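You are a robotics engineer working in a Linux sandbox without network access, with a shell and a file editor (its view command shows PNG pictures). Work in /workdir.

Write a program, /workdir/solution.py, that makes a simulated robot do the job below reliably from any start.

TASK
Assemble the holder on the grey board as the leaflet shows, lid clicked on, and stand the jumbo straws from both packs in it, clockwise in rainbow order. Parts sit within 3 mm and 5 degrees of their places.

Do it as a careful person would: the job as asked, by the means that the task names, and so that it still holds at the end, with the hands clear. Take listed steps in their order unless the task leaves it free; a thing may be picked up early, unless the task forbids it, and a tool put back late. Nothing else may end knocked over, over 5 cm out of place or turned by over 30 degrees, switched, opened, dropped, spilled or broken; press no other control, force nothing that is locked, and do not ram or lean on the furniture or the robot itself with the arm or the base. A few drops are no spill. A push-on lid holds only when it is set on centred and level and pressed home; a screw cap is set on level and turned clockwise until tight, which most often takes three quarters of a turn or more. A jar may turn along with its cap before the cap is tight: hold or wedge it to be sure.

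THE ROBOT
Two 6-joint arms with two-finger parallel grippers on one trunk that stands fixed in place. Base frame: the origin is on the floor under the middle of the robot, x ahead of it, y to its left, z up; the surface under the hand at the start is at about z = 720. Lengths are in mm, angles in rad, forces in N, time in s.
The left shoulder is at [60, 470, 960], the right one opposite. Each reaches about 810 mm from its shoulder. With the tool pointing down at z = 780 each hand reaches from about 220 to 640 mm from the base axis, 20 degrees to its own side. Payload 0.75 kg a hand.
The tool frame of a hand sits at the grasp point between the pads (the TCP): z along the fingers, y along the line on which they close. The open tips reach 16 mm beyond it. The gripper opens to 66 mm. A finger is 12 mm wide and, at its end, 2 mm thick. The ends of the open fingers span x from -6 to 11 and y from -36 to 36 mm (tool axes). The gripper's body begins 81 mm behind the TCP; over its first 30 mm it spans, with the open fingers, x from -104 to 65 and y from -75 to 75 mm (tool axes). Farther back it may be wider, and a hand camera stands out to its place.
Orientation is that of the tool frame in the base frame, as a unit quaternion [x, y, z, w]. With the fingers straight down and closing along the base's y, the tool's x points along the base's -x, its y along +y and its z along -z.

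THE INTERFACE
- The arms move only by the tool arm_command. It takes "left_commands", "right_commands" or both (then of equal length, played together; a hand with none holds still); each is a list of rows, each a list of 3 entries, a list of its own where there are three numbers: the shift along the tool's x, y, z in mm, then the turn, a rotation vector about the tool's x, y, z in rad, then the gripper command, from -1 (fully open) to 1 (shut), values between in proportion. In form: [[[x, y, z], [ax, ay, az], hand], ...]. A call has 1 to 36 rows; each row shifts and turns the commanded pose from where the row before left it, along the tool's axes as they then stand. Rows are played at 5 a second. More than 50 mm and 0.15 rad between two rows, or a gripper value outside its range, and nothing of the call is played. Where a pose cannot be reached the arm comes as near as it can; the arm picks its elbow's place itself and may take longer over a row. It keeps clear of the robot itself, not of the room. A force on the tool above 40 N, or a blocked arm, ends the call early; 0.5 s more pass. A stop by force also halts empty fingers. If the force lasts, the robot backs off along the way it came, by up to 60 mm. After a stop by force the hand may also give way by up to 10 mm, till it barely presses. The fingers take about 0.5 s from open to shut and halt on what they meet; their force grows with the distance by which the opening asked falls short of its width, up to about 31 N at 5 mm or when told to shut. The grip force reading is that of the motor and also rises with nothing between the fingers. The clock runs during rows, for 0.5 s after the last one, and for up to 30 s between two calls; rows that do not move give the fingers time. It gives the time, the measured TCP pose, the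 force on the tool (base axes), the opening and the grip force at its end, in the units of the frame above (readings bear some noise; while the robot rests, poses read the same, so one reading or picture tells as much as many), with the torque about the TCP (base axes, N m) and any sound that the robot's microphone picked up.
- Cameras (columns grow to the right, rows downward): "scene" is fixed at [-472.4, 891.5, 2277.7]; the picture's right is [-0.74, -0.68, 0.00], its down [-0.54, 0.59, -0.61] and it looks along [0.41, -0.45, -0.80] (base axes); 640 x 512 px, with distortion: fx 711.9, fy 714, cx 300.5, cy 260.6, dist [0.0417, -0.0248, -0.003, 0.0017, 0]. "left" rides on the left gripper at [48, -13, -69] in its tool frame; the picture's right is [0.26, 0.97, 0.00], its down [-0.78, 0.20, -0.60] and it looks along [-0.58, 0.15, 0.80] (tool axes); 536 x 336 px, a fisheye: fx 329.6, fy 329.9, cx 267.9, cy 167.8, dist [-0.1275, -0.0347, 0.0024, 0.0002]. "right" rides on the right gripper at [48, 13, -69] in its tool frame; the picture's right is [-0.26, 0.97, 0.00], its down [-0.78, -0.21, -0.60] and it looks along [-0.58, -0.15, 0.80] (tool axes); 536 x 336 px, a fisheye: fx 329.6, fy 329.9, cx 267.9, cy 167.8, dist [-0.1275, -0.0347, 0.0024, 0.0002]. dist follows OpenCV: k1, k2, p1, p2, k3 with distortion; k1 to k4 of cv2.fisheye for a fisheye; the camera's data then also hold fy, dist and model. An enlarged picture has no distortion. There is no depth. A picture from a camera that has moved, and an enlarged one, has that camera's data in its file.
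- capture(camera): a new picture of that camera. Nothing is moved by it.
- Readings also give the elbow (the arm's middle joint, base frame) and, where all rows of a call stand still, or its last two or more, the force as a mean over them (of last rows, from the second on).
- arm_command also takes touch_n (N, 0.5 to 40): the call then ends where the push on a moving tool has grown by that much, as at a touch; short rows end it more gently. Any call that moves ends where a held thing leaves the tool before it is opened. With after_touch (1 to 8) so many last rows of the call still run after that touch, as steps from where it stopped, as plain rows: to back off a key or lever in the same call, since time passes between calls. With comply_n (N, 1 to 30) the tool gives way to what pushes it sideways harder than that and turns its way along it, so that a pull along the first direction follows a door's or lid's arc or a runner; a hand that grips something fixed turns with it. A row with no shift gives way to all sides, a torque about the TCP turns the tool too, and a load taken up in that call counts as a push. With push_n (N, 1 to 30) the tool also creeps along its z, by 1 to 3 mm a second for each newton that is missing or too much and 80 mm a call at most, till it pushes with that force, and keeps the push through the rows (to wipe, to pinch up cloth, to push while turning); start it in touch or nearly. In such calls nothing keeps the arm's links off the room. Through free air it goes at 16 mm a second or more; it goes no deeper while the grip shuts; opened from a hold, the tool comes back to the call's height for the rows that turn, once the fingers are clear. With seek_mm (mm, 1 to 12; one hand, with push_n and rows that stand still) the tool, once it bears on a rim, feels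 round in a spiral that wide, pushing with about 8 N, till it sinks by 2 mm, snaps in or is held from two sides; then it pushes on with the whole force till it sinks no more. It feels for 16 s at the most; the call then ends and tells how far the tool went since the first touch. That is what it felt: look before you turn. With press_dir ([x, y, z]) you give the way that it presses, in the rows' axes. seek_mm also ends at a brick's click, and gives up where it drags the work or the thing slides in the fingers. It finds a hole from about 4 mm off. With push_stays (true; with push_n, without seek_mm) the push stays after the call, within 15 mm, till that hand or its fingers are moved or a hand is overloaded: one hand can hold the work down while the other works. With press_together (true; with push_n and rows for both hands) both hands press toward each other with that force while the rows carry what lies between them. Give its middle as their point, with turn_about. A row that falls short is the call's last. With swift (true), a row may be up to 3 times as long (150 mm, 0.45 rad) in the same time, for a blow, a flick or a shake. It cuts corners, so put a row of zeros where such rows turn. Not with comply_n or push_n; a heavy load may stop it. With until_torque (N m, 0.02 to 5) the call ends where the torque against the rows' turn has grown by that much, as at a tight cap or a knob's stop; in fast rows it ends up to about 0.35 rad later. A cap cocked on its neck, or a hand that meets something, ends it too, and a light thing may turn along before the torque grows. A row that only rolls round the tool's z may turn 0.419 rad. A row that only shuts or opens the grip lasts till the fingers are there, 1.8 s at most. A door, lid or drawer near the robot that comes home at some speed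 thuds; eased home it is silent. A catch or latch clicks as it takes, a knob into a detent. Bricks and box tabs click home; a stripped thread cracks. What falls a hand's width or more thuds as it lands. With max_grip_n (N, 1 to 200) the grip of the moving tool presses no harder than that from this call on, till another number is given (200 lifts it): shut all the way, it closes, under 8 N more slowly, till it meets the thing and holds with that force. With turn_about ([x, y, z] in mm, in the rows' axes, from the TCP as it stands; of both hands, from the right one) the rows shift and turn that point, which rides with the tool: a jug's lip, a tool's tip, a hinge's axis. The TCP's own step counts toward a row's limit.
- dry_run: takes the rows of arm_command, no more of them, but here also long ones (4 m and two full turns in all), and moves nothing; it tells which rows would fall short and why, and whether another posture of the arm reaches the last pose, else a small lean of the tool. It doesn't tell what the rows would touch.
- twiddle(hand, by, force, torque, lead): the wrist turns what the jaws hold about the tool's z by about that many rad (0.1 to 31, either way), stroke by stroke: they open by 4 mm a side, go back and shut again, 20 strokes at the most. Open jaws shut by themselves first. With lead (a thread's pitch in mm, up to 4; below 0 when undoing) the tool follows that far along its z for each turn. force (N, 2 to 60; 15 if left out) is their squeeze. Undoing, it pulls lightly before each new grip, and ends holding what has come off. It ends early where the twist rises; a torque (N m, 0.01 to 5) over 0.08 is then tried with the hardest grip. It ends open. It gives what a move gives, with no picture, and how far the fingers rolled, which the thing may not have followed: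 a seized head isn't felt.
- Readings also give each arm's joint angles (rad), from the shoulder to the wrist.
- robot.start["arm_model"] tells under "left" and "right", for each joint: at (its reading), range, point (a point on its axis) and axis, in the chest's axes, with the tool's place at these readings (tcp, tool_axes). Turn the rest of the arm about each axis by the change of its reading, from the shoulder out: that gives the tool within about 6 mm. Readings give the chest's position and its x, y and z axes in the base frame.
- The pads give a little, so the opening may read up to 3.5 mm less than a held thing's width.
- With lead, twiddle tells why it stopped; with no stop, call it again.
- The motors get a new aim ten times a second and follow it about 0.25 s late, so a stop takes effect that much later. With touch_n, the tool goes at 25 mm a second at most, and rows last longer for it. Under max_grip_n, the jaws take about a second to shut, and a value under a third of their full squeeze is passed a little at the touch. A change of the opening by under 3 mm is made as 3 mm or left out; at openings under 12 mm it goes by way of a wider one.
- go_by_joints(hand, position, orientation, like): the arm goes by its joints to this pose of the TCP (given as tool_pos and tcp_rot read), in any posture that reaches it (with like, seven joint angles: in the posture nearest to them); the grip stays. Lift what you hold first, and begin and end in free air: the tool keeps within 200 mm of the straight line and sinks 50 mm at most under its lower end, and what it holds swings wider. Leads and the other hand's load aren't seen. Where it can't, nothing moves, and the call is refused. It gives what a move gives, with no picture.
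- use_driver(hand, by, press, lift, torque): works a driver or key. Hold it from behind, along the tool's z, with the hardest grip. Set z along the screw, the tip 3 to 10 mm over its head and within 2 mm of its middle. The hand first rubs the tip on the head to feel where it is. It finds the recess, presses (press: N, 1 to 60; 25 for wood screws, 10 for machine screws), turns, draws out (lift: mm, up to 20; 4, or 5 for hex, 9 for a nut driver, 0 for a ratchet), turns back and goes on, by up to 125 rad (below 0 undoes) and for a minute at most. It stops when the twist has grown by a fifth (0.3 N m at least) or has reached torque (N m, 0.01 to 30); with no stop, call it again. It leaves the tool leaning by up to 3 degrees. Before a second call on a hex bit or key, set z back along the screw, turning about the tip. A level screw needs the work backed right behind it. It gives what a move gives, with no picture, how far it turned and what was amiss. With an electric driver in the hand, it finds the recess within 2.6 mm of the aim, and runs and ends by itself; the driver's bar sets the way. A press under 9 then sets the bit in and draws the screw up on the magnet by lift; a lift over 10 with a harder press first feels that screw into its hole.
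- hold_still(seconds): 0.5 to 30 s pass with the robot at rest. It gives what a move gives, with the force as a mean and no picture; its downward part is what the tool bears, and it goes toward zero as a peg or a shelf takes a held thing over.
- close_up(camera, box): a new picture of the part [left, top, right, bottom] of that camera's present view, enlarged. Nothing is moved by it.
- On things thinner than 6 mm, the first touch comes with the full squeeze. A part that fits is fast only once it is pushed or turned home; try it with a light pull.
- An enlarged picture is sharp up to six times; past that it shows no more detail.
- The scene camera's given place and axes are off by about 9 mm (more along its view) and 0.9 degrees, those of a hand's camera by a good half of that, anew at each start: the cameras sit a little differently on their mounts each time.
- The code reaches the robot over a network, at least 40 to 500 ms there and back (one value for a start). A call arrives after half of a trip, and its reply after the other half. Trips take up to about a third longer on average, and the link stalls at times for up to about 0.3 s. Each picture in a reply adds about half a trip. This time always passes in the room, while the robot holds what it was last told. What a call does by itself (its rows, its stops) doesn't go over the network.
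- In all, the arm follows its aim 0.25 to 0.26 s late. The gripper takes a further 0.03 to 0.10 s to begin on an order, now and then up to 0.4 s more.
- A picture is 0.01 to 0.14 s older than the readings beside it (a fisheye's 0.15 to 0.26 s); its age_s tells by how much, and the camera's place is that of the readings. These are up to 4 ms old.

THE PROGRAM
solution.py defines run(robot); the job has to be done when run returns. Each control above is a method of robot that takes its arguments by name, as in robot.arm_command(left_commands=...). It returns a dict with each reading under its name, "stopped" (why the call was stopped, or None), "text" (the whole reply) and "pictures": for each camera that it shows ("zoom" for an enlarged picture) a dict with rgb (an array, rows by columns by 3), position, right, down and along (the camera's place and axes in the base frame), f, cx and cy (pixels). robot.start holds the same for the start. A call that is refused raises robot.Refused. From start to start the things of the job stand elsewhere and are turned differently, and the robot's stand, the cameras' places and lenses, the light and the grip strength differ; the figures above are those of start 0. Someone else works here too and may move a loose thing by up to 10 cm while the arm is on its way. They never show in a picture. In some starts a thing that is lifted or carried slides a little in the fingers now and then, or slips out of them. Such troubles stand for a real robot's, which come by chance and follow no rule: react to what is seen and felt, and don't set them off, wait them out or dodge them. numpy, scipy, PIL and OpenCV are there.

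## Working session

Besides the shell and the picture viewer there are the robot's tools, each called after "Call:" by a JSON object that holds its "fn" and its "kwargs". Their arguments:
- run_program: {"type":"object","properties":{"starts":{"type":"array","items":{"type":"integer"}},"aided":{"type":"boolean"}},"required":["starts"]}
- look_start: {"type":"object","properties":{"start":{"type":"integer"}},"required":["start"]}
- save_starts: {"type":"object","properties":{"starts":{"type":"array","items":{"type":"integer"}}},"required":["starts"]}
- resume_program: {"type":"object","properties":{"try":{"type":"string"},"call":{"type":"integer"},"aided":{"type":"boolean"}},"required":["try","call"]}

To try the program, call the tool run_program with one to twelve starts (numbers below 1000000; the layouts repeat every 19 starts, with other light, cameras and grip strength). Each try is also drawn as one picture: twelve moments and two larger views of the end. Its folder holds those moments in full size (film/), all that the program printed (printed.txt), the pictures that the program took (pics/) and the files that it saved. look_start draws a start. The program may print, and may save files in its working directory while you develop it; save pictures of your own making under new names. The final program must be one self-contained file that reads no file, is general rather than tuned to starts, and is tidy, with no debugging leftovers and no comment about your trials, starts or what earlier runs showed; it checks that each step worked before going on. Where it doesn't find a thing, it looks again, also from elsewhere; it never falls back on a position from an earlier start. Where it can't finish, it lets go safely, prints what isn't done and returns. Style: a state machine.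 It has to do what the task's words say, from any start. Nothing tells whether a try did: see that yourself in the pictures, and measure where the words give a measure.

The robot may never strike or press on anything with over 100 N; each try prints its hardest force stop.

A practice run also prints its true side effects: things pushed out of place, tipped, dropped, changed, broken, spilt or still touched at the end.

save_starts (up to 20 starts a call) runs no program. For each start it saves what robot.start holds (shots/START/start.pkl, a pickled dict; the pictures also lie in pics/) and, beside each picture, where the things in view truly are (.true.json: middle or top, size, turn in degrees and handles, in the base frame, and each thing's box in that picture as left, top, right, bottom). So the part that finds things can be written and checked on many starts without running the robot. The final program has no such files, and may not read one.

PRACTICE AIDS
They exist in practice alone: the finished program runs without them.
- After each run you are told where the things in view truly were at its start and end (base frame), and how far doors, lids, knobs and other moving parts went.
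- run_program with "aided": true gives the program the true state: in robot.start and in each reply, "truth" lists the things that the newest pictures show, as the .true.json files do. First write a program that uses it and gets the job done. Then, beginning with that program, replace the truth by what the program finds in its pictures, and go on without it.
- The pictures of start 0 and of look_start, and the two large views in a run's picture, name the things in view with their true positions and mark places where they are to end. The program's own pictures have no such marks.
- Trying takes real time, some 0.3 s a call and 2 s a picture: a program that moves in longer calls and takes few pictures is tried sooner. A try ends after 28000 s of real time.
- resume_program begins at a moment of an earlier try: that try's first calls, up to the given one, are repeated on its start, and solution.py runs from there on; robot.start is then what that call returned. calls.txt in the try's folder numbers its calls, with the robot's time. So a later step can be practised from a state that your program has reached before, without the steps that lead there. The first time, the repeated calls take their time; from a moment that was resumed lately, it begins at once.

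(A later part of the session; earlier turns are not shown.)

```bash
cd /workdir && cat src/d_things.py
```

```text
# -------------------------------------------------------------- the things

TABLE, BOARD = 720.0, 726.0
RAINBOW = ("red", "orange", "yellow", "green", "blue", "purple")
STRAW_LENGTH, STRAW_RADIUS = 210.0, 6.0
STRAW_TOP = BOARD + 13 + STRAW_LENGTH    # when it stands on the insert in the cup


class Solid:
    """A box or, with a radius, a tube or cylinder about z, given by its middle and half sizes."""

    def __init__(self, T, half, radius=None):
        self.inverse, self.half, self.radius = invert(T), np.array(half, float), radius

    def distance(self, points):
        p = apply(self.inverse, points)
        if self.radius is not None:
            p = np.stack([np.hypot(p[..., 0], p[..., 1]) - self.radius, p[..., 2]], -1)
        out = np.abs(p) - self.half
        return np.linalg.norm(np.maximum(out, 0), axis=-1) + np.minimum(out.max(-1), 0)


def block(T, low, high):
    return Solid(T @ pose(p=np.add(low, high) / 2), np.subtract(high, low) / 2)


def drum(T, radius, low, high, bore=None):
    bore = -radius if bore is None else bore
    return Solid(T @ upright(0, 0, (low + high) / 2), [(radius - bore) / 2, (high - low) / 2],
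                 (radius + bore) / 2)


class Thing:
    """Something that is known by its edges. T is its pose as last seen, or None.

    height: where its origin rests. marks: points that a picture of it should hold, taken from
    one of the distances and slopes. period: the turn after which a round thing's edges repeat."""

    T, period, turns, stride, least_share = None, None, (0.0,), 3.0, 0.6
    tip = np.zeros(3)    # the point that has to be guided to its place
    distances, slopes = (190, 250, 320), (45, 60, 75, 88)

    def at_rest(self, T):
        return upright(T[0, 3], T[1, 3], self.height, heading_of(T[:3, 0]))

    def edges(self, eye):
        return self.outline(eye)

    def accept(self, fit):
        return fit if fit.share > self.least_share and fit.count > 30 else None

    def spot(self, view, guess, reach, spread, cylinders=()):
        """Its Fit if the view shows it within reach mm of the guess, else None."""
        starts = guess @ pose(spin(2, [turn for turn in self.turns if reach > 30 or abs(turn) < 0.15]))
        T, score = sweep(view, self.outline, starts, reach, self.stride, max(self.stride, 2.5))
        if score < 0.3:
            return None
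        T = Fit([view], self.outline, T, spread, cylinders, 2 * self.stride).T
        if self.period:
            turns = np.arange(-self.period / 2, self.period / 2, 0.035)
            T = sweep(view, self.edges, T @ pose(spin(2, turns)), 1.0, 1.0, 1.2)[0]
        return self.accept(Fit([view], self.edges, T, spread, cylinders, 2.5))

    def track(self, view, guesses, reach, spread, cylinders=()):
        """Its Fit if the view shows it near one of the guesses, and turned much like it, else None."""
        T = sweep(view, self.edges, guesses, reach, 1.2, 1.2, across=True)[0]
        return self.accept(Fit([view], self.edges, T, spread, cylinders, 2.0))


class Cup(Thing):
    """The origin is in the middle of the rim."""

    name, height, depth, stride, least_share = "cup", BOARD + 105, 100.0, 4.0, 0.75
    marks = circle(52.0, 0.0, 8)[0]

    def outline(self, eye):
        return [loop(circle(48.5, -1.0, 90)[0], "holder"), loop(circle(46.5, -1.0, 90)[0], "-light")]

    def edges(self, eye):
        return [rim(eye, 49.85, -1.0, True, 90, "holder"), loop(circle(46.85, -1.0, 90)[0], "-light")]

    def solids(self):
        return [drum(self.T, 50, -105, 0, bore=47)]


class Insert(Thing):
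    """The origin is in the top of the disc."""

    name, foot, period, least_share = "insert", 8.0, np.pi, 0.68
    height, in_cup = BOARD + foot, False
    marks = circle(45.0, 0.0, 8)[0]
    dots = np.concatenate([ring(16.0, 10), ring(26.4, 16), ring(36.0, 22)])
    stem = ((upright(0, 0, 0), 5.0, 62.0), (upright(0, 0, 60), 9.5, 21.0))
    bulk = (*stem, (upright(0, 0, -foot), 44.0, foot))
    balls = np.r_[np.c_[ring(35, 12), np.tile([-4, 7.5], (12, 1))], [[0, 0, 30, 4]]]
    handle, width, squeeze = 72.0, 16.0, 20

    def visible(self, edge, eye):
        """The part of an edge that neither the stem nor the cup's wall hides."""
        points, along, channel = edge
        at_rim = points + (eye - points) * (Cup.depth - self.foot) / eye[2]
        keep = (np.hypot(at_rim[:, 0], at_rim[:, 1]) < 44) | (not self.in_cup)
        return without([(points[keep], along[keep], channel)], eye, self.stem)

    def outline(self, eye):
        return self.visible(loop(circle(43.2, 0.0, 90)[0], "light"), eye)

    def edges(self, eye):
        points, _, along = circle(1.7, 0.0, 6, self.dots)
        return self.outline(eye) + self.visible((points, along, "-light"), eye)

    def solids(self):
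        return [drum(self.T, 43, -self.foot, 0), drum(self.T, 8, 0, 80)]


class Lid(Thing):
    """The origin is in the top face, under the flower."""

    name, foot, period, least_share = "lid", 21.0, np.pi / 6, 0.55
    height, seated, on_cup = BOARD + foot, Cup.height + 15, False
    marks = circle(56.0, -5.0, 8)[0]
    holes = ring(36.1, 12)
    flower = ((upright(0, 0, 0), 15.5, 18.0),)
    bulk = ((upright(0, 0, -foot), 55.0, foot),)
    balls = np.c_[ring(43, 16), np.tile([-10.5, 10.5], (16, 1))]
    handle, width, squeeze = 13.5, 26.0, 200

    def __init__(self):
        self.straws = {}    # the colour that stands in each hole

    def hole(self, k):
        return apply(self.T, [*self.holes[k], 0])

    def posts(self, but=None):
        """The standing straws in its own frame, as cylinders wide enough to allow for their lean."""
        return [(upright(*self.holes[k], 0), 7.5, STRAW_TOP - self.seated) for k in self.straws if k != but]

    def standing(self, but=None):
        return [(self.T @ T, radius, length) for T, radius, length in self.posts(but)]

    def outline(self, eye):
        sides = [rim(eye, 53.5, -2.1, True, 90, "holder"), rim(eye, 53.5, -self.foot, False, 90, "holder")]
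        middle = [loop(circle(13.0, 16.0, 36)[0], "light"), loop(circle(5.8, 17.6, 36)[0], "yellow")]
        return without(without(sides, eye, self.flower) + middle, eye, self.posts()) + self.straw_feet(eye)

    def straw_feet(self, eye):
        return [edge for k, colour in self.straws.items() for edge in without(
            placed(straw_model(colour, 3, 30), upright(*self.holes[k], 0), eye), eye, self.posts(k))]

    def edges(self, eye):
        bores, out, along = circle(6.71, -1.2, 18, self.holes)
        sight = unit(eye - bores)
        clear = (sight * out).sum(1) < 0.8 * sight[:, 2]
        petals = np.stack([ring(12.05, 12), ring(14.27, 12, np.pi / 12)], 1).reshape(24, 2)
        corners = np.c_[petals, np.full(24, 16.2)]
        sides = np.roll(corners, -1, 0) - corners
        away = (np.cross(sides, UP) * (eye - corners)).sum(1) < 0
        flat = [(bores[clear], along[clear], "-holder"), rim(eye, 53.3, -2.13, True, 90, "holder")]
        own = without(flat, eye, self.flower) + [((corners + sides / 2)[away], unit(sides)[away], "-holder")]
        return without(own, eye, self.posts()) + self.straw_feet(eye)

    def solids(self):
        return [drum(self.T, 54, BOARD - self.height, 0), drum(self.T, 15, 0, 19)] + [
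            drum(T, radius, 0, length) for T, radius, length in self.standing()]


class Leaflet(Thing):
    """The origin is in the middle of the foot; x points away from the reader."""

    name, height, stride = "leaflet", TABLE, 4.0
    turns = np.radians(np.arange(-12, 13, 3))
    distances, slopes = (430, 500, 570), (25, 35, 45, 55)
    # The printed face, with x to the reader's right and y up the sheet.
    face = pose(spin(2, -np.pi / 2) @ spin(0, np.pi / 3), [0, 0, 7.3])
    marks = apply(face, [[-175, 240, 0], [-175, 185, 0], [-50, 215, 0], [70, 240, 0], [160, 45, 0], [95, 20, 0]])
    # Its largest figures: middle, half sizes and squareness.
    figures = ((-151, 214.2, 21.8, 30.6, 2.8), (-50.3, 214.2, 21.7, 30.5, 2.8),
               (50.3, 214.2, 18, 30.7, 3), (125.4, 43.2, 34.5, 34.5, 2))

    def outline(self, eye):
        out = ring(1.0, 48)
        shapes = [[u, v] + out * [a, b] / np.linalg.norm(out, power, axis=1)[:, None]
                  for u, v, a, b, power in self.figures]
        return [loop(apply(self.face, np.c_[shape, np.zeros(48)]), "-light") for shape in shapes]

    def solids(self):
        """The sheet with its stand, and the room behind it where other things stand."""
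        return [block(self.T @ self.face, (-210, -9, -200), (210, 297, 0)),
                block(self.T, (150, -900, 0), (900, 900, 320)),
                block(self.T, (100, 210, 0), (900, 900, 200))]


def straw_model(colour, first=0.0, last=STRAW_LENGTH):
    """The silhouette of part of a straw. The origin is at its top, z runs to its tip."""
    def edges(eye):
        ends = [rim(eye, STRAW_RADIUS, z, z > 0, 24, colour) for z in (first, last) if z in (0, STRAW_LENGTH)]
        return ends + flanks(eye, STRAW_RADIUS, first, last, int((last - first) / 3), colour)
    return edges


class Straw(Thing):
    """The origin is at the end that is gripped; z runs to the tip."""

    tip = STRAW_LENGTH * UP
    marks = np.outer([60, 110, 160, 190, 200, 205, 209, 212], UP)
    balls = np.c_[np.outer(np.linspace(5, 205, 17), UP), np.full(17, STRAW_RADIUS)]
    bulk = ((pose(), STRAW_RADIUS + 2, STRAW_LENGTH),)
    handle, width, squeeze = 16.0, 12.0, 10

    def __init__(self, colour, pack):
        self.name, self.colour, self.pack = f"{colour} straw of the {pack.name}", colour, pack
        self.hole = None    # the lid's hole into which it was let down

    @property
    def slot(self):
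        """Its slot in the pack; None once it is out."""
        return next((k for k, colour in self.pack.slots.items() if colour == self.colour), None)

    def outline(self, eye):
        return straw_model(self.colour, 40)(eye)

    def solids(self):
        return [drum(self.T, STRAW_RADIUS, 0, STRAW_LENGTH)]


class Pack(Thing):
    """The origin is in the middle of the straws' free ends; x runs into the sleeve."""

    height, mouth, middle = TABLE + 17, 115.0, np.array([126.0, 0, 0])
    pull = STRAW_LENGTH - mouth + 10    # so far a straw has to be drawn
    turns = np.radians(np.arange(-40, 41, 4))
    distances, slopes = (290, 340), (55, 70, 85)
    marks = np.array([[-5, 80, 0], [-5, -80, 0], [175, 90, 14], [175, -90, 14]], float)
    stripe = np.array([[163, -88, 14], [173, -88, 14], [173, 88, 14], [163, 88, 14]], float)

    def __init__(self, name):
        self.name, self.slots, self.home = name, dict.fromkeys(range(6), "colour"), None

    @staticmethod
    def slot(k):
        """The pose of the straw in slot k: x up, z into the sleeve."""
        return pose(spin(2, np.pi) @ spin(1, -np.pi / 2), [0, (k - 2.5) * 28, 0])

    def outline(self, eye):
        sides = zip(self.stripe, np.roll(self.stripe, -1, 0), (6, 40, 6, 40))
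        return [stroke(a, b, count, "amber") for a, b, count in sides] + [
            edge for k, colour in self.slots.items()
            for edge in placed(straw_model(colour, 0, 75), self.slot(k), eye)]

    def near_home(self, T, shift, degrees):
        """Whether the pose T is within this shift and turn of where it was found."""
        turn = wrap(heading_of(T[:3, 0]) - heading_of(self.home[:3, 0]))
        away = apply(T, self.middle) - apply(self.home, self.middle)
        return np.hypot(*away[:2]) <= shift and abs(turn) <= np.radians(degrees)

    def places(self, least_x):
        """Places to which it may be slid and how far its corners would go, the nearest first.

        None of them reaches over the board or farther from the robot, where other things lie,
        and none has its middle nearer to the table's edge than least_x or than at first."""
        turn, x, y = grid(np.radians(np.arange(-32, 33, 4)), np.arange(-70, 1, 10), np.arange(-10, 41, 10))
        middle = apply(self.home, self.middle)
        places = upright(middle[0] + x, middle[1] + y * np.sign(self.home[1, 0]), self.height,
                         heading_of(self.home[:3, 0]) + turn) @ pose(p=-self.middle)
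        corners = np.stack(grid([0, 216], [-88, 88], [0]), -1)
        moved = apply(places, corners)
        fits = (middle[0] + x >= min(least_x, middle[0])) & (
            moved[..., 0].max(1) < apply(self.home, corners)[:, 0].max() + 8)
        efforts = np.linalg.norm(moved - apply(self.T, corners), axis=-1).mean(1)[fits]
        return zip(places[fits][np.argsort(efforts)], np.sort(efforts))

    def name_colours(self, view, T):
        """Tell which colour lies in which slot."""
        points = np.array([apply(T @ self.slot(k), np.outer(np.arange(8, 100, 4), UP)) for k in range(6)])
        pixels = view.pixels(apply(invert(view.cam), points))
        amounts = np.array([np.median(view.values(view.channel(c), pixels), axis=1) for c in RAINBOW])
        slots = linear_sum_assignment(amounts / (amounts.max(0) + 1e-6), maximize=True)[1]
        if amounts[range(6), slots].min() < 0.1:
            raise Setback(f"the colours in the {self.name} are not clear")
        self.slots = dict(zip(slots.tolist(), RAINBOW))

    def solids(self):
        return [block(self.T, (0, -84, -17), (self.mouth, 84, 6)),
                block(self.T, (self.mouth, -88, -17), (216, 88, 14))]
```

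```bash
cd /workdir && cat src/e_plan.py
```

```text
# ------------------------------------------------- keeping clear and looking

JOINT_COST = np.array([1.0, 1.0, 1.0, 0.5, 0.5, 0.4])


def joint_line(a, b, step=0.05):
    count = 1 + int(np.linalg.norm((b - a) * JOINT_COST) / step)
    return np.linspace(a, b, count + 1)[1:]


class Room:
    """The arms and all that they must keep clear of."""

    def __init__(self, arms, things):
        self.arms, self.things, self.chance = arms, things, np.random.default_rng(0)
        self.margin = 45.0    # less once the arms are calibrated
        self.robot = [block(pose(), (-400, -640, 0), (170, 640, 835)),
                      block(pose(), (-200, -130, 0), (90, 130, 2000))]
        self.robot += [drum(upright(*arm.shoulder), 75, -200, -30) for arm in arms]
        self.keep_above(990.0)

    def keep_above(self, height):
        """Take the table to be this high: things that are not found yet may stand on it."""
        self.table = block(pose(), (0, -2000, 0), (2000, 2000, height))

    def solids(self, ignore=()):
        """What stands in the room, but for the things to ignore ("table" may be one of them)."""
        away = [*ignore, *(arm.held for arm in self.arms)]
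        return self.robot + [self.table] * ("table" not in away) + [
            solid for thing in self.things if thing.T is not None and thing not in away
            for solid in thing.solids()]

    def gap(self, points, ignore=()):
        return np.min([solid.distance(points) for solid in self.solids(ignore)], axis=0)

    @staticmethod
    def gap_to(arm, points, loaded=True):
        middles, radii = arm.balls(arm.q, loaded=loaded)
        return (cdist(points.reshape(-1, 3), middles) - radii).min(1).reshape(points.shape[:-1])

    def clearance(self, arm, q, ignore=(), **shape):
        """The arm's least distance from anything at joint readings q; -inf where q is NaN."""
        valid = np.isfinite(q).all(-1)
        clearance = np.full(valid.shape, -np.inf)
        if valid.any():
            middles, radii = arm.balls(q[valid], **shape)
            gap = self.gap(middles, ignore)
            if arm.other not in ignore:
                gap = np.minimum(gap, self.gap_to(arm.other, middles) - 20)
            clearance[valid] = (gap - radii).min(-1)
        return clearance

    def route(self, arm, goal):
        """Joint readings at which a short free way to the goal bends, and the goal."""
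        ends = np.array([arm.q, goal])
        room_at_ends = self.clearance(arm, ends)

        def free(a, b):
            q = joint_line(a, b, 0.03)
            near = room_at_ends - 3 + 60 * cdist(q * JOINT_COST, ends * JOINT_COST)
            return (self.clearance(arm, q) > np.minimum(near.min(1), self.margin)).all()

        if free(arm.q, goal):
            return [goal]
        raised = [arm.joints_for(shifted(T, rise * UP - back * T[:3, 2]))
                  for T in arm.tool(ends) for rise, back in ((60, 0), (130, 0), (0, 80), (100, 100))]
        for scatter in (0.25, 0.4, 0.6):
            between = arm.q + self.chance.random((250, 1)) * (goal - arm.q)
            nodes = np.r_[raised, arm.joints_for(arm.tool(
                between + scatter * self.chance.normal(size=between.shape)))]
            nodes = np.r_[ends, nodes[self.clearance(arm, nodes) > self.margin][:60]]
            lengths, passed = cdist(nodes * JOINT_COST, nodes * JOINT_COST) + 0.2, {}
            for _ in range(150):
                before, way = dijkstra(lengths, indices=1, return_predecessors=True)[1], [0]
                while before[way[-1]] >= 0:
                    way.append(before[way[-1]])
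                if len(way) == 1:
                    break
                for i, j in zip(way, way[1:]):
                    if not passed.setdefault((i, j), (i, j) in passed or free(nodes[i], nodes[j])):
                        lengths[i, j] = lengths[j, i] = 0
                        break
                else:
                    return nodes[way[1:]]
        raise Setback(f"the {arm.side} arm finds no free way")

    def go(self, arm, goal):
        if not np.isfinite(goal).all():
            raise Setback(f"a pose is out of the {arm.side} arm's reach")
        for q in self.route(arm, goal):
            arm.follow(joint_line(arm.q, q))

    def park(self, arm):
        goal = arm.joints_for(pose(tool_axes(0.0, 0.0), [330, 400 * arm.sign, 1080]))
        if np.abs(goal - arm.q).max() > 0.1:
            self.go(arm, goal)

    def back_off(self, arm):
        """Raise a hand that is among the things until it is clear of them, as far as it can reach."""
        if self.clearance(arm, arm.q) < self.margin:
            T = arm.tool()
            q = arm.joints_for(np.array([shifted(T, rise * UP) for rise in range(10, 170, 10)]))
            q = q[np.isfinite(np.cumsum(q.sum(1)))]
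            clear = (self.clearance(arm, q) > 3) & (np.arange(len(q)) >= 4)
            if len(q):
                arm.follow(q[:clear.argmax() + 1] if clear.any() else q)

    def watch(self, arm, points, distances, slopes, ignore=(), avoid=(), prefer=None):
        """Bring the hand's camera to where it sees the points best.

        slopes: degrees by which it may look down. avoid: camera poses whose direction it should
        not repeat. prefer: a further cost of the joint readings and camera poses."""
        heading, slope, roll, distance = grid(np.arange(24) * np.pi / 12, np.radians(slopes),
                                              np.arange(12) * np.pi / 6, distances)
        axes = spin(2, heading) @ spin(1, np.pi / 2 + slope) @ spin(2, roll)
        cams = pose(axes, (points.min(0) + points.max(0)) / 2 - distance[:, None] * axes[..., 2])
        q = arm.joints_for(cams @ invert(arm.eye()))
        keep = (arm.strain(q) < 0.65) & (self.clearance(arm, q) > self.margin + 8)
        if not keep.any():
            raise Setback(f"the {arm.side} arm finds no place to look from")
        q, cams = q[keep], cams[keep]
        X = apply(invert(cams), points)
        seen = (np.abs(X[..., :2]) < 0.48 * X[..., 2:]).all(-1) & ~arm.behind_fingers(X)
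        eyes, which = np.unique(cams[:, :3, 3].round(), axis=0, return_inverse=True)
        steps = np.r_[8:100:7, 110:260:25][:, None]
        sights = points[:, None] + steps * unit(eyes[:, None] - points)[:, :, None]
        gap = np.minimum(self.gap(sights, (*ignore, "table")), self.gap_to(arm.other, sights, False))
        seen &= (gap.min(-1) > 0)[which]
        cost = 8 * (1 - seen.mean(1)) + 0.5 * np.linalg.norm((q - arm.q) * JOINT_COST, axis=1)
        for cam in avoid:
            cost += 8 * np.clip((cams[:, :3, 2] @ cam[:3, 2] - 0.55) / 0.45, 0, 1)
        self.go(arm, q[np.argmin(cost + (prefer(q, cams) if prefer else 0))])


# ------------------------------------------------------------- calibration

class Calibration:
    """The arms' reading errors and the places of resting things, fitted to all sightings."""

    def __init__(self, arms):
        self.arms, self.sightings = arms, []

    def add(self, thing, view, fit):
        """Take in a sighting; its doubt is that of the picture and of the play in the arm."""
        seen = invert(view.cam) @ fit.T
        play = np.array([untwist(invert(seen) @ twist(x) @ seen)
                         for x in np.diag([0.002] * 3 + [0.4] * 3)])
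        doubt = np.linalg.inv(fit.weight / 4 + 1e-4 * np.eye(6)) + play.T @ play
        self.sightings.append([view.arm, thing, view.q, seen, np.linalg.cholesky(np.linalg.inv(doubt)).T])
        if thing.T is None:
            thing.T = thing.at_rest(fit.T)
        if self.solve()[-1] > 3:
            # The thing has been moved: the earlier sightings belong to its earlier place.
            earlier = copy.copy(thing)
            for sighting in self.sightings[:-1]:
                sighting[1] = earlier if sighting[1] is thing else sighting[1]
            thing.T = thing.at_rest(fit.T)
            self.solve()

    def solve(self):
        """Update arms and things. Gives each sighting's misfit, in standard deviations."""
        things = list(dict.fromkeys(sighting[1] for sighting in self.sightings))
        side = np.array([self.arms.index(sighting[0]) for sighting in self.sightings])
        which = np.array([things.index(sighting[1]) for sighting in self.sightings])
        q, seen, whiten = (np.array([sighting[k] for sighting in self.sightings]) for k in (2, 3, 4))
        heights, count = np.array([thing.height for thing in things]), 2 * len(ERROR_SPREAD)

        def unpack(x):
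            px, py, yaw = x[count:].reshape(-1, 3).T
            return x[:count].reshape(2, -1) * ERROR_SPREAD, upright(px, py, heights, yaw)

        def misfits(x):
            errors, places = unpack(x)
            cams = np.zeros_like(seen)
            for k, arm in enumerate(self.arms):
                cams[side == k] = arm.tool(q[side == k], errors[k]) @ arm.eye(errors[k])
            return (whiten @ untwist(invert(cams @ seen) @ places[which])[..., None])[..., 0]

        def residuals(x):
            misfit = misfits(x)
            softened = misfit / (1 + (misfit ** 2).mean(1, keepdims=True) / 4) ** 0.25
            return np.r_[softened.ravel(), x[:count], 1e-2 * (x[count:] - start[count:])]

        start = np.r_[np.ravel([arm.errors / ERROR_SPREAD for arm in self.arms]),
                      np.ravel([[*thing.T[:2, 3], heading_of(thing.T[:3, 0])] for thing in things])]
        x = least_squares(residuals, start, x_scale="jac", max_nfev=25).x
        errors, places = unpack(x)
        for arm, error in zip(self.arms, errors):
            arm.errors = error
        for thing, T in zip(things, places):
            thing.T = T
        return np.sqrt((misfits(x) ** 2).mean(1))
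```

```bash
cd /workdir && sed -n 1,300p src/f_job.py
```

```text
# ----------------------------------------------------------------- the job

# How far a pose may be from its guess: turns about and shifts along the thing's own axes.
UNCALIBRATED = (0.05, 0.05, 0.2, 40, 40, 25)
RESTING = (0.004, 0.004, 0.1, 20, 20, 1.5)
LOOSE = (0.08, 0.08, 0.08, 8, 8, 8)

PINCH = np.array([0.0, 0.0, 7.0])    # where the pads hold a thing, in the tool frame
SWINGS = pose(spin(1, np.radians(np.arange(-15, 15.1, 1.0))), PINCH) @ pose(p=-PINCH)    # of a thing so held
STRAW_OPENING = 22.0
MOST_SETBACKS = 8    # for each part


def pinching(R, point):
    return pose(R, point - R @ PINCH)


# Ways to grip a lying straw, in its frame: tilted toward its tip and rolled round it.
TILTS, ROLLS = grid(np.radians([20, 10, 30, 0]), np.radians([0, 14, -14]))
STRAW_GRIPS = pinching(Pack.slot(0)[:3, :3].T @ spin(0, ROLLS) @ tool_axes(0.0, TILTS), Straw.handle * UP)
STRAW_GRIP_COST = np.abs(TILTS - np.radians(21)) * 2.5 + np.abs(ROLLS) * 2.5


class Job:
    """The state machine: each state does one step, checks it and gives the next state."""

    def __init__(self, robot):
        self.robot = robot
        self.left, self.right = self.arms = [Arm(robot, "left"), Arm(robot, "right")]
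        self.left.other, self.right.other = self.right, self.left
        self.cup, self.insert, self.lid, self.leaflet = Cup(), Insert(), Lid(), Leaflet()
        self.packs = [Pack("left pack"), Pack("right pack")]
        self.room = Room(self.arms, [self.cup, self.insert, self.lid, self.leaflet, *self.packs])
        self.calibration = Calibration(self.arms)
        self.to_do = [self.insert, self.lid] + [Straw(c, pack) for c in RAINBOW for pack in self.packs]
        self.part = self.arm = None
        self.setbacks = self.slides = 0

    def run(self, state=None):
        state = state or self.survey
        while state:
            try:
                state = state()
            except (Setback, self.robot.Refused) as setback:
                print(f"Setback: {setback}")
                self.setbacks += 1
                state = self.recover if self.setbacks <= MOST_SETBACKS else None
        print("Not done: " + ", ".join(part.name for part in self.to_do) if self.to_do else "Done.")

    # ---- looking

    def cover(self, thing):
        """Cylinders that may hide a thing: the standing straws and what the hands hold."""
        return self.lid.standing() * (thing is not self.lid) + [
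            (arm.tool() @ arm.hold @ T, radius, length) for arm in self.arms
            if arm.held not in (None, thing) for T, radius, length in arm.held.bulk]

    def search(self, arm, thing, guess, spread):
        """Look for a resting thing from afar: round the guess first, then farther out."""
        for offset in [(0, 0), *ring(160, 6)]:
            around = shifted(guess, [*offset, 0])
            marks = apply(around, thing.marks)
            area = np.concatenate([marks + [*step, 0] for step in ring(90, 4)])
            try:
                self.room.watch(arm, area, (420, 480, 540), thing.slopes, [thing])
            except Setback:
                continue
            view = arm.look(area, 60)
            fit = thing.spot(view, around, 170, spread, self.cover(thing))
            if fit:
                return view, fit
        raise Setback(f"the {thing.name} is not to be seen")

    def sight(self, arm, thing, reach, spread, **wishes):
        """Look at a resting thing from close by; search for it if it is not where it was."""
        guess = thing.at_rest(thing.T)
        for _ in range(3):
            marks = apply(guess, thing.marks)
            self.room.watch(arm, marks, thing.distances, thing.slopes, [thing], **wishes)
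            view, cover = arm.look(marks, 1.5 * reach), self.cover(thing)
            fit = thing.spot(view, guess, reach, spread, cover) or thing.track(view, [guess], reach, spread, cover)
            if fit:
                return view, fit
            thing.T = guess = thing.at_rest(self.search(arm, thing, guess, spread)[1].T)
            wishes["avoid"] = [view.cam]
        raise Setback(f"the {thing.name} is not seen clearly")

    def locate(self, arm, thing, near=None):
        """Measure where a resting thing is, if possible from a posture like the joint readings near."""
        prefer = None if near is None else lambda q, cams: np.linalg.norm((q - near) * JOINT_COST, axis=1)
        view, fit = self.sight(arm, thing, 15, RESTING, prefer=prefer)
        thing.T = thing.at_rest(fit.T)
        return view

    def practise(self, arm, thing, distances=None):
        """Add a sighting to the calibration, from a posture unlike the earlier ones."""
        earlier = np.array([s[2] for s in self.calibration.sightings if s[0] is arm])
        scale = np.array([1.0, 1.5, 1.5, 1.0, 1.0, 0.6])
        seen = copy.copy(thing)
        seen.distances = distances or thing.distances
        view, fit = self.sight(arm, seen, 25, UNCALIBRATED, prefer=lambda q, cams: -2 * np.minimum(
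            cdist(q * scale, earlier * scale).min(1), 1.3))
        self.calibration.add(thing, view, fit)

    def view_of(self, target, points, renew=False):
        """A picture by the free hand, whose pose is set right by the target in it; None if that is not seen."""
        view = self.arm.other.look(points, 20)
        fit = target.track(view, [target.T], 8, RESTING, self.cover(target))
        if fit and renew:
            target.T = target.at_rest(fit.T)
        if fit:
            view.cam = target.T @ invert(fit.T) @ view.cam
            return view

    def straw_in_pack(self, view, straw):
        """The pose of a straw in its slot, where it has some play and may be partly drawn."""
        model, guess = straw_model(straw.colour, 0, 100), straw.pack.T @ Pack.slot(straw.slot)
        ends = lambda eye: model(eye)[:1] * 4 + model(eye)[1:]
        starts = [shifted(guess, way * guess[:3, 2]) for way in range(4, -90, -4)]
        start = sweep(view, ends, starts, 4.5, 1.5, 2.0)[0]
        fit = Fit([view], model, start, (0.03, 0.002, 0.001, 0.3, 4, 4), reach=3.0)
        if fit.share < 0.6 or fit.count < 20:
            raise Setback(f"the {straw.name} is not seen in its slot")
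        return fit.T

    # ---- planning

    def next_hole(self):
        """The holes are filled clockwise, from the one that is nearest to the leaflet."""
        turn = heading_of(self.leaflet.T[:3, 0]) - heading_of(self.lid.T[:3, 0])
        first = next(iter(self.lid.straws), round(turn / self.lid.period))
        return (first - len(self.lid.straws)) % 12

    def stops(self, arm):
        """Where the part's tip is looked at, where it is about to go in, and where it is let go."""
        part = self.part
        if isinstance(part, Straw):
            hole = self.lid.hole(self.next_hole())
            return hole + [32 * unit(hole - self.lid.T[:3, 3]) + 35 * UP, 7 * UP, -70 * UP]
        rim = self.cup.T[:3, 3] + part.foot * UP
        depth = self.cup.depth if part is self.insert else Cup.height + Lid.foot - Lid.seated
        return rim + [35 * UP + 45 * level(heading_of(arm.shoulder - rim)), 8 * UP, -depth * UP]

    def ways_in(self, arm, holds, most_strain=0.7):
        """The part's upright poses at its stops for each turn, and their cost for each hold."""
        part = self.part
        if isinstance(part, Straw):
            turns, axes = np.zeros(36), spin(2, np.arange(36) * np.pi / 18) @ spin(0, np.pi)
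        else:
            turns = np.arange(-3, 4) * np.pi / 6
            axes = spin(2, part.yaw + turns)
        poses = pose(axes, self.stops(arm)[:, None] - axes @ part.tip)
        q = arm.joints_for(poses[:, None] @ invert(holds)[:, None])
        clearance = self.room.clearance(arm, q, [arm.other, part], loaded=False, opening=part.width + 10).min(0)
        strain = arm.strain(q).max(0)
        cost = (0.5 * np.abs(q[..., 4] - 1.0).max(0) + np.maximum(25 - clearance, 0) / 50
                + 0.5 * np.abs(turns) + strain ** 2)
        return poses, np.where((strain < most_strain) & (clearance > 2 - 10 * (most_strain - 0.7)), cost, np.inf)

    def plan_part_grip(self):
        """The arm, and the tool's pose in the part's frame, with which it is best taken to the cup."""
        part = self.part
        heading, tilt = grid(np.arange(12) * np.pi / 6, np.radians(np.arange(0, 46, 5)))
        grips, costs = pinching(tool_axes(heading, tilt), part.handle * UP), []
        for arm in self.arms:
            q = arm.joints_for(np.array([part.T, shifted(part.T, 50 * UP)])[:, None] @ grips)
            clearance = self.room.clearance(arm, q, [part, "table", arm.other], opening=part.width + 24).min(0)
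            strain = arm.strain(q).max(0)
            cost = 2 * tilt + 0.1 * np.abs(q[0, :, 5]) + np.maximum(25 - clearance, 0) / 50 + strain ** 2
            cost = np.where((strain < 0.7) & (clearance > 3), cost, np.inf)
            if np.isfinite(cost).any():
                cost[np.isfinite(cost)] += self.ways_in(arm, invert(grips[np.isfinite(cost)]))[1].min(1)
            costs.append(cost - 0.1 * (arm is self.arm))
        side, best = np.unravel_index(np.argmin(costs), np.shape(costs))
        if np.isinf(costs[side][best]):
            raise Setback(f"neither arm can take the {part.name} to the cup")
        return self.arms[side], grips[best]

    def draw_ways(self, T, way):
        """The clearance of each grip for drawing a straw by so many mm, if it lay at the pose T."""
        arm, out = self.arm, shifted(T, -way * T[:3, 2])
        stations = np.array([shifted(T, 50 * UP), T, (T + out) / 2, out, shifted(out, 50 * UP)])
        q = arm.joints_for(stations[:, None] @ STRAW_GRIPS)
        ignore = [self.part.pack, "table", arm.other]
        clearance = self.room.clearance(arm, q, ignore, opening=STRAW_OPENING).min(0)
        clearance = np.minimum(clearance, self.room.gap(stations[:, :3, 3], ignore).min() - STRAW_RADIUS)
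        return np.where(arm.strain(q).max(0) < 0.7, clearance, -np.inf)

    def roomy_place(self, usable):
        """Where to slide the pack so that the straw, and if possible the others, can be drawn clear."""
        pack, best, least = self.part.pack, None, np.inf

        def shortfall(T, slot):
            clearance = self.draw_ways(T @ Pack.slot(slot), Pack.pull)[usable].max()
            return np.inf if clearance < 9 else 5 * max(16 - clearance, 0)

        for T, effort in pack.places(self.front + 65):
            cost = effort + (0 if pack.near_home(T, 38, 22) else 400 if len(pack.slots) == 1 else 40)
            if cost < least:
                cost += shortfall(T, self.part.slot)
            if cost < least:
                cost += sum(min(shortfall(T, k), 40) for k in pack.slots if k != self.part.slot)
            if cost < least:
                best, least = T, cost
        if best is None:
            raise Setback(f"there is no room to draw the {self.part.name}")
        return best

    def lowest(self, point):
        """The lowest place of the held part's tip, from this point up, at which the hand can let go."""
        arm, places = self.arm, point + np.outer(np.arange(0, 60, 2), UP)
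        axes = (arm.tool() @ arm.hold)[:3, :3]
        q = arm.joints_for(pose(axes, places - axes @ self.part.tip) @ invert(arm.hold))
        free = self.room.clearance(arm, q, [arm.other], loaded=False, opening=self.part.width + 10) > 3.5
        return places[np.argmax(free) if free.any() else -1]

    # ---- handling

    def close_on(self, part, grip, opening):
        """See from just above that a part is still there, come down on it and shut the fingers."""
        arm, T = self.arm, part.T @ grip
        self.room.go(arm, arm.joints_for(shifted(T, 35 * UP - 25 * T[:3, 2])))
        if isinstance(part, Straw):
            seen = self.straw_in_pack(arm.look(apply(part.T, np.outer([-15, 100], UP)), 25), part)
        else:
            fit = part.track(arm.look(apply(part.T, part.marks)), [part.T], 6, RESTING, self.cover(part))
            seen = fit and fit.T
        if seen is None or np.linalg.norm((seen - part.T)[:3, 3]) > 10:
            raise Setback(f"the {part.name} is no longer where it was")
        part.T = pose(part.T[:3, :3], seen[:3, 3])
        T = part.T @ grip
        arm.set_jaws(opening, rows=1)
        for back in (22, 6):
            arm.line(shifted(T, -back * T[:3, 2]))
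            arm.settle(apply(T, [0, 0, -back]), within=1.5, tries=2)
        arm.line(T, 3.0)
        if not arm.settle(T[:3, 3], within=1.0, tries=3) and not arm.settle(T[:3, 3], within=2.0, tries=1):
            raise Setback(f"the fingers do not get to the {part.name}")
        arm.set_jaws(0, rows=1, max_grip_n=part.squeeze)
        if not arm.grips(part):
            raise Setback(f"the fingers have missed the {part.name}")
        arm.held, arm.hold = part, invert(arm.tool()) @ part.T

    def check_hold(self):
        if not self.arm.grips(self.arm.held):
            raise Setback(f"the {self.arm.held.name} has slipped from the fingers")

    def steer(self, goal, pace, within, tries=4):
        """Bring the held part's tip to a goal, keeping the part upright; True if it got there."""
        arm, tip = self.arm, self.part.tip
        T = arm.tool() @ arm.hold
        axes = exp_rot(np.cross(T[:3, 2], UP) * np.sign(T[2, 2])) @ T[:3, :3]
        arm.line(pose(axes, goal - axes @ tip) @ invert(arm.hold), pace)
        arrived = arm.settle(goal, apply(arm.hold, tip), within, tries)
        self.check_hold()
        return arrived

    def let_go(self, opening, away):
        """Open the fingers a little, take them away by this shift, and open them fully."""
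        arm = self.arm
        arm.held = None
        arm.set_jaws(opening)
        arm.line(shifted(arm.tool(), away))
        arm.set_jaws(FULL_OPENING, rows=1)

    # ---- states: getting to know the table and the arms

    def survey(self):
        """Find the holder's parts and the leaflet from high up."""
        for arm in self.arms:
            arm.take_up_aim()
            T = arm.tool()
            arm.line(shifted(T, 60 * UP + 60 * level(heading_of(arm.shoulder - T[:3, 3]))), 20)
        self.room.park(self.right)
        x, y = 400.0, 270.0
        for arm, thing in ((self.left, self.lid), (self.left, self.cup), (self.right, self.insert)):
            if arm is self.right:
                self.room.park(self.left)
            view, fit = self.search(arm, thing, upright(x, y - 135, thing.height, -np.pi / 2), UNCALIBRATED)
            self.calibration.add(thing, view, fit)
            x, y = thing.T[:2, 3]
        for arm, things in ((self.right, (self.cup, self.insert)), (self.left, (self.lid, self.cup))):
            for thing in things * 2:
                self.practise(arm, thing, (340, 400, 460))
            if arm is self.right:
                self.room.park(arm)
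        guess = upright(*self.cup.T[:2, 3] + [110, 0], TABLE)
        self.leaflet.T = self.leaflet.at_rest(self.search(self.left, self.leaflet, guess, UNCALIBRATED)[1].T)
        self.front = self.cup.T[0, 3] - 100    # the table reaches at least this far toward the robot
        self.room.keep_above(TABLE + 45)
        self.room.margin = 35.0
        return self.calibrate

    def calibrate(self):
        """Look at the parts and packs from many postures, to learn each arm's reading errors."""
        for arm, pack, part in zip(self.arms, self.packs, (self.lid, self.insert)):
            self.room.park(arm.other)
            for thing in (part, part, part, self.cup, part, part):
```

```bash
cd /workdir && sed -n 300,600p src/f_job.py
```

```text
            for thing in (part, part, part, self.cup, part, part):
                self.practise(arm, thing)
            guess = upright(*self.cup.T[:2, 3] + [20, 260 * arm.sign], pack.height, arm.sign * np.pi / 2)
            self.calibration.add(pack, *self.search(arm, pack, guess, UNCALIBRATED))
            for _ in range(2):
                self.practise(arm, pack)
            pack.name_colours(self.locate(arm, pack), pack.T)
            pack.home = pack.T
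        self.locate(self.right, self.leaflet)
        if np.median(self.calibration.solve()) > 1.5:
            raise Setback("the sightings do not agree")
        self.room.keep_above(BOARD)
        self.room.margin = 20.0
        for part in (self.insert, self.lid):
            part.yaw = heading_of(part.T[:3, 0])
        return self.choose

    # ---- states: fetching a part

    def choose(self):
        """Go on with the next part, from wherever that is now."""
        if not self.to_do:
            return self.finish
        part = self.part = self.to_do[0]
        if self.arm and self.arm.held:
            return self.carry
        if part is self.insert:
            return self.check_insert if part.in_cup else self.pick_part
        if part is self.lid:
            return self.check_lid if part.on_cup else self.pick_part
        if part.slot is not None:
            self.arm = self.arms[self.packs.index(part.pack)]
            return self.draw_straw
        if part.hole is not None:
            return self.check_straw
        raise Setback(f"the {part.name} is lost")

    def tick_off(self):
        self.to_do.remove(self.part)
        self.setbacks = self.slides = 0
        return self.choose

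    def pick_part(self):
        part = self.part
        self.arm, grip = self.plan_part_grip()
        self.room.park(self.arm.other)
        self.locate(self.arm, self.cup)
        self.locate(self.arm, part, self.arm.joints_for(part.T @ grip))
        self.arm, grip = self.plan_part_grip()
        self.room.park(self.arm.other)
        self.close_on(part, grip, part.width + 24)
        self.arm.line(shifted(self.arm.tool(), 50 * UP))
        return self.carry

    def draw_straw(self):
        """Find the straw in its pack, grip its free end and draw it out of the sleeve."""
        arm, straw, pack = self.arm, self.part, self.part.pack
        self.room.park(arm.other)
        near = arm.joints_for(pack.T @ Pack.slot(straw.slot) @ STRAW_GRIPS[0])
        straw.T = self.straw_in_pack(self.locate(arm, pack, near if np.isfinite(near).all() else None), straw)
        way = Pack.pull + apply(invert(pack.T), straw.T[:3, 3])[0]
        usable = np.isfinite(self.ways_in(arm, invert(STRAW_GRIPS))[1]).any(1)
        clearance = np.where(usable, self.draw_ways(straw.T, way), -np.inf)
        astray = len(pack.slots) == 1 and not pack.near_home(pack.T, 45, 26) and self.slides < 2
        if clearance.max() < (6 if self.slides else 9) or astray:
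            self.goal = self.roomy_place(usable)
            return self.slide_pack
        cost = STRAW_GRIP_COST + np.maximum(20 - clearance, 0) / 10 + 9 * (clearance < 6)
        self.close_on(straw, STRAW_GRIPS[cost.argmin()], STRAW_OPENING)
        start = shifted(arm.tool(), 3 * UP)
        for drawn in np.linspace(0, way, 5):
            goal = shifted(start, -drawn * straw.T[:3, 2])
            arm.line(goal, 6.0)
            arm.settle(goal[:3, 3], within=2.0, tries=2)
        self.check_hold()
        del pack.slots[straw.slot]
        arm.line(shifted(goal, 50 * UP))
        return self.carry

    def slide_pack(self):
        """Slide the pack to its goal by the straw that is best to get at."""
        arm, pack, ways = self.arm, self.part.pack, {}
        self.slides += 1
        if self.slides > 4:
            raise Setback(f"the {pack.name} does not slide to where there is room")
        for k in pack.slots:
            q = arm.joints_for(np.array([pack.T, self.goal])[:, None] @ Pack.slot(k) @ STRAW_GRIPS)
            clearance = self.room.clearance(arm, q, [pack, "table", arm.other], opening=STRAW_OPENING).min(0)
            for way in np.flatnonzero((arm.strain(q).max(0) < 0.7) & (clearance > 8)):
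                ways[k, way] = STRAW_GRIP_COST[way] + max(25 - clearance[way], 0) / 10 + 0.05 * abs(k - 2.5)
        if not ways:
            raise Setback(f"the {pack.name} cannot be reached")
        slot, way = min(ways, key=ways.get)
        handle = Straw(pack.slots[slot], pack)
        handle.T = pack.T @ Pack.slot(slot)
        self.close_on(handle, STRAW_GRIPS[way], STRAW_OPENING)
        middle = pose(p=pack.middle)
        path = blend(pack.T @ middle, self.goal @ middle, 3, 0.02) @ invert(pack.T @ middle) @ arm.tool()
        for leg in np.array_split(path, min(3, len(path))):
            arm.follow(arm.joints_for(leg))
            arm.settle(leg[-1][:3, 3], within=2.0, tries=2)
        pack.T = self.goal
        self.let_go(STRAW_OPENING, 50 * unit(UP - 0.7 * arm.tool()[:3, 2]))
        return self.draw_straw

    # ---- states: putting it in place

    def carry(self):
        """Bring the part to where it is looked at, above the cup or beside its hole."""
        arm, part = self.arm, self.part
        self.check_hold()
        poses, costs = self.ways_in(arm, arm.hold[None], 1.0)
        if np.isinf(costs.min()):
            raise Setback(f"the {part.name} cannot be brought upright to its place")
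        self.room.go(arm, arm.joints_for(poses[0, costs.argmin()] @ invert(arm.hold)))
        self.check_hold()
        return self.align

    def align(self):
        """Let the free hand look from two sides or more at how the part lies in the fingers."""
        arm, part = self.arm, self.part
        target = self.lid if isinstance(part, Straw) else self.cup
        points = np.r_[apply(arm.tool() @ arm.hold, part.marks), apply(target.T, target.marks),
                       self.stops(arm)[1] + np.outer([0, 10, 25], UP)]
        views, fits, tried = [], [], []
        for _ in range(5):
            self.room.watch(arm.other, points, (280, 340), (25, 33, 42), avoid=tried)
            tried.append(arm.other.tool() @ arm.other.eye())
            view, before = self.view_of(target, points, not views), target.T
            self.check_hold()
            if not view and len(tried) > len(views) + 1:
                self.locate(arm.other, target)
                if np.linalg.norm((target.T - before)[:3, 3]) > 4:
                    raise Setback(f"the {target.name} is no longer where it was")
            fit = view and part.track(view, arm.tool() @ SWINGS @ arm.hold, 14, LOOSE, self.cover(part))
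            if not fit:
                continue
            # Each view is kept in the tool frame, since the holding arm creeps between the pictures.
            view.cam, fit.T = invert(arm.tool()) @ view.cam, invert(arm.tool()) @ fit.T
            view.cover = [(invert(arm.tool()) @ T, radius, length) for T, radius, length in self.cover(part)]
            views, fits = views + [view], fits + [fit]
            fit = len(fits) > 1 and part.accept(fuse(views, fits, part.edges, arm.hold, LOOSE, view.cover))
            if fit and fit.doubt(part.tip) < 0.6:
                arm.hold = fit.T
                return self.straighten
        raise Setback(f"the {part.name} is not seen clearly in the fingers")

    def straighten(self):
        """Set the part upright; after a large turn it is looked at again."""
        arm, part = self.arm, self.part
        T = arm.tool() @ arm.hold
        lean = np.arccos(min(abs(T[2, 2]), 1))
        self.steer(apply(T, part.tip), 5.0, 2.0, 0)
        if lean > np.radians(8):
            return self.carry
        return self.set_insert if part is self.insert else self.set_lid if part is self.lid else self.stand_straw

    def set_insert(self):
        """Lower the insert into the cup and let it go just above the bottom."""
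        arm, insert = self.arm, self.insert
        _, over_rim, seat = self.stops(arm)
        self.steer(over_rim, 8.0, (0.8, 0.8, 3.0))
        for share in (0.2, 0.55, 0.85):
            self.steer(over_rim + share * (self.lowest(seat) - over_rim), 6.0, (1.2, 1.2, 5.0), 2)
        self.steer(self.lowest(seat + 2.5 * UP), 3.0, (0.9, 0.9, 2.0), 3)
        insert.in_cup, insert.height = True, seat[2]
        insert.T = insert.at_rest(arm.tool() @ arm.hold)
        self.let_go(insert.width + 10, 60 * UP)
        return self.check_insert

    def check_insert(self):
        """Look into the cup: the insert has to stand level in the middle of its bottom."""
        arm, insert, tried = self.arm, self.insert, []
        marks = np.r_[apply(insert.T, insert.marks * 0.8), apply(self.cup.T, self.cup.marks)]
        for arm in (arm, arm.other, arm):
            self.room.park(arm.other)
            self.room.watch(arm, marks, (260, 320), (72, 80, 88), [insert], avoid=tried)
            view = arm.look(marks)
            tried.append(view.cam)
            cup = self.cup.track(view, [self.cup.T], 8, RESTING)
            fit = cup and insert.track(view, [insert.T], 8, (0.03, 0.03, 0.1, 8, 8, 3))
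            if fit:
                self.cup.T, insert.T = self.cup.at_rest(cup.T), insert.at_rest(fit.T)
                off = apply(invert(cup.T), fit.T[:3, 3]) - (insert.height - Cup.height) * UP
                say("  insert off", off, np.degrees(np.arccos(fit.T[2, 2])))
                return self.tick_off()
        raise Setback("the insert is not seen in the cup")

    def set_lid(self):
        """Set the lid on the cup and press it down, harder and harder, until it clicks."""
        arm, lid = self.arm, self.lid
        _, over_rim, seat = self.stops(arm)
        self.steer(over_rim, 8.0, (0.8, 0.8, 3.0))
        self.steer(over_rim - 4 * UP, 2.0, (0.6, 0.6, 2.0))
        self.steer(seat, 2.0, 4.0, 0)
        lid.on_cup, lid.height, lid.clicked = True, lid.seated, False
        lid.T, arm.held, force = lid.at_rest(arm.tool() @ arm.hold), None, 0
        while force < 34 and not lid.clicked:
            arm.press(3)
            force, lid.clicked = force + 3, bool(arm.reply.get("heard"))
            say("  press", force, (arm.tool() @ arm.hold)[:3, 3] - self.cup.T[:3, 3], np.array(arm.reply[arm.side + "_contact_force"]), arm.reply.get("heard"))
        arm.press(-force)
        self.let_go(lid.width + 16, 50 * unit(UP - 0.7 * arm.tool()[:3, 2]))
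        return self.check_lid

    def check_lid(self):
        """The lid has to have clicked and to sit level at its full depth."""
        arm, lid, views, fits = self.arm, self.lid, [], []
        for _ in range(2):
            view, fit = self.sight(arm, lid, 15, LOOSE, avoid=[view.cam for view in views])
            views, fits = views + [view], fits + [fit]
        T = fuse(views, fits, lid.edges, lid.T, LOOSE).T
        say("  lid", T[:3, 3] - self.cup.T[:3, 3], np.degrees(np.arccos(T[2, 2])), lid.clicked)
        lid.T = lid.at_rest(T)
        self.cup.T = self.insert.T = None
        return self.tick_off()

    def stand_straw(self):
        """Bring the tip over its hole, look once more, and let the straw down into the cup."""
        arm, straw, k = self.arm, self.part, self.next_hole()
        hole = self.lid.hole(k)
        self.steer(hole + 8 * UP, 5.0, (1.0, 1.0, 2.5), 3)
        points = np.r_[apply(arm.tool() @ arm.hold, straw.marks[1:]), apply(self.lid.T, self.lid.marks)]
        view = self.view_of(self.lid, points)
        guess = arm.tool() @ arm.hold
        fit = view and straw.track(view, [guess], 2.4, (0.004, 0.01, 0.001, 1, 1, 1), self.cover(straw))
        if not fit or np.linalg.norm(apply(fit.T, straw.tip) - apply(guess, straw.tip)) > 2.0:
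            raise Setback(f"the {straw.name} or the holder has shifted")
        arm.hold = invert(arm.tool()) @ fit.T
        arm.settle(hole + 6 * UP, apply(arm.hold, straw.tip), (0.7, 0.7, 3.5), 5)
        if not self.steer(hole - 12 * UP, 2.0, (3.0, 3.0, 5.0), 0):
            raise Setback(f"the {straw.name} does not go into its hole")
        goal = self.lowest(hole + (STRAW_TOP + 20 - STRAW_LENGTH - hole[2]) * UP)
        for point in np.linspace(hole, goal, 3)[1:]:
            self.steer(point, 6.0, (2.0, 2.0, 4.0), 1)
        straw.hole, self.lid.straws[k] = k, straw.colour
        self.let_go(STRAW_OPENING, 40 * unit(UP - 0.7 * arm.tool()[:3, 2]))
        return self.check_straw

    def stands(self, view, k):
        """Whether the view shows the top of a straw of the right colour where it belongs over hole k."""
        model = straw_model(self.lid.straws[k], 0, 45)
        foot = pose(spin(0, np.pi), self.lid.hole(k))
        leans = exp_rot(np.radians(np.stack(grid(*[np.arange(-4, 4.1, 1)] * 2, [0]), -1)))
        starts = foot @ pose(leans) @ upright(0, 0, Lid.seated - STRAW_TOP)
        T = sweep(view, model, starts, 1.2, 1.2, 1.5, across=True)[0]
        fit = Fit([view], model, T, (0.01, 0.01, 0.001, 1, 1, 1), self.lid.standing(k), 2.0)
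        say("  stands", k, fit.share, fit.count, fit.T[:3, 3] - self.lid.hole(k))
        return fit.share > 0.6 and fit.count > 10

    def check_straw(self):
        """See that the straw stands in its hole."""
        watcher, k, tried = self.arm.other, self.part.hole, []
        points = np.r_[apply(self.lid.T, self.lid.marks), self.lid.hole(k) + np.outer([70, 90, 100, 108], UP)]
        for _ in range(3):
            view = self.view_of(self.lid, points)
            if view and self.stands(view, k):
                return self.tick_off()
            tried.append(watcher.tool() @ watcher.eye())
            self.room.park(self.arm)
            self.room.watch(watcher, points, (280, 340), (33, 42, 55), avoid=tried)
        raise Setback(f"the {self.part.name} is not seen in its hole")

    # ---- states: setbacks and the end

    def recover(self):
        """Let go of what cannot be lifted and take the hands up into free air."""
        for arm in self.arms:
            part = arm.held
            if part and (not arm.grips(part) or isinstance(part, Straw) and part.slot is not None):
                arm.held = None
            if not arm.held and arm.jaws > -1:
                arm.set_jaws(min(max(arm.opening + 10, STRAW_OPENING), FULL_OPENING))
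            self.room.back_off(arm)
            if not arm.held:
                arm.set_jaws(FULL_OPENING, rows=1)
        return self.choose if self.part else self.calibrate if self.leaflet.T is not None else self.survey

    def finish(self):
        for arm in self.arms:
            self.room.park(arm)


def run(robot):
    Job(robot).run()
```

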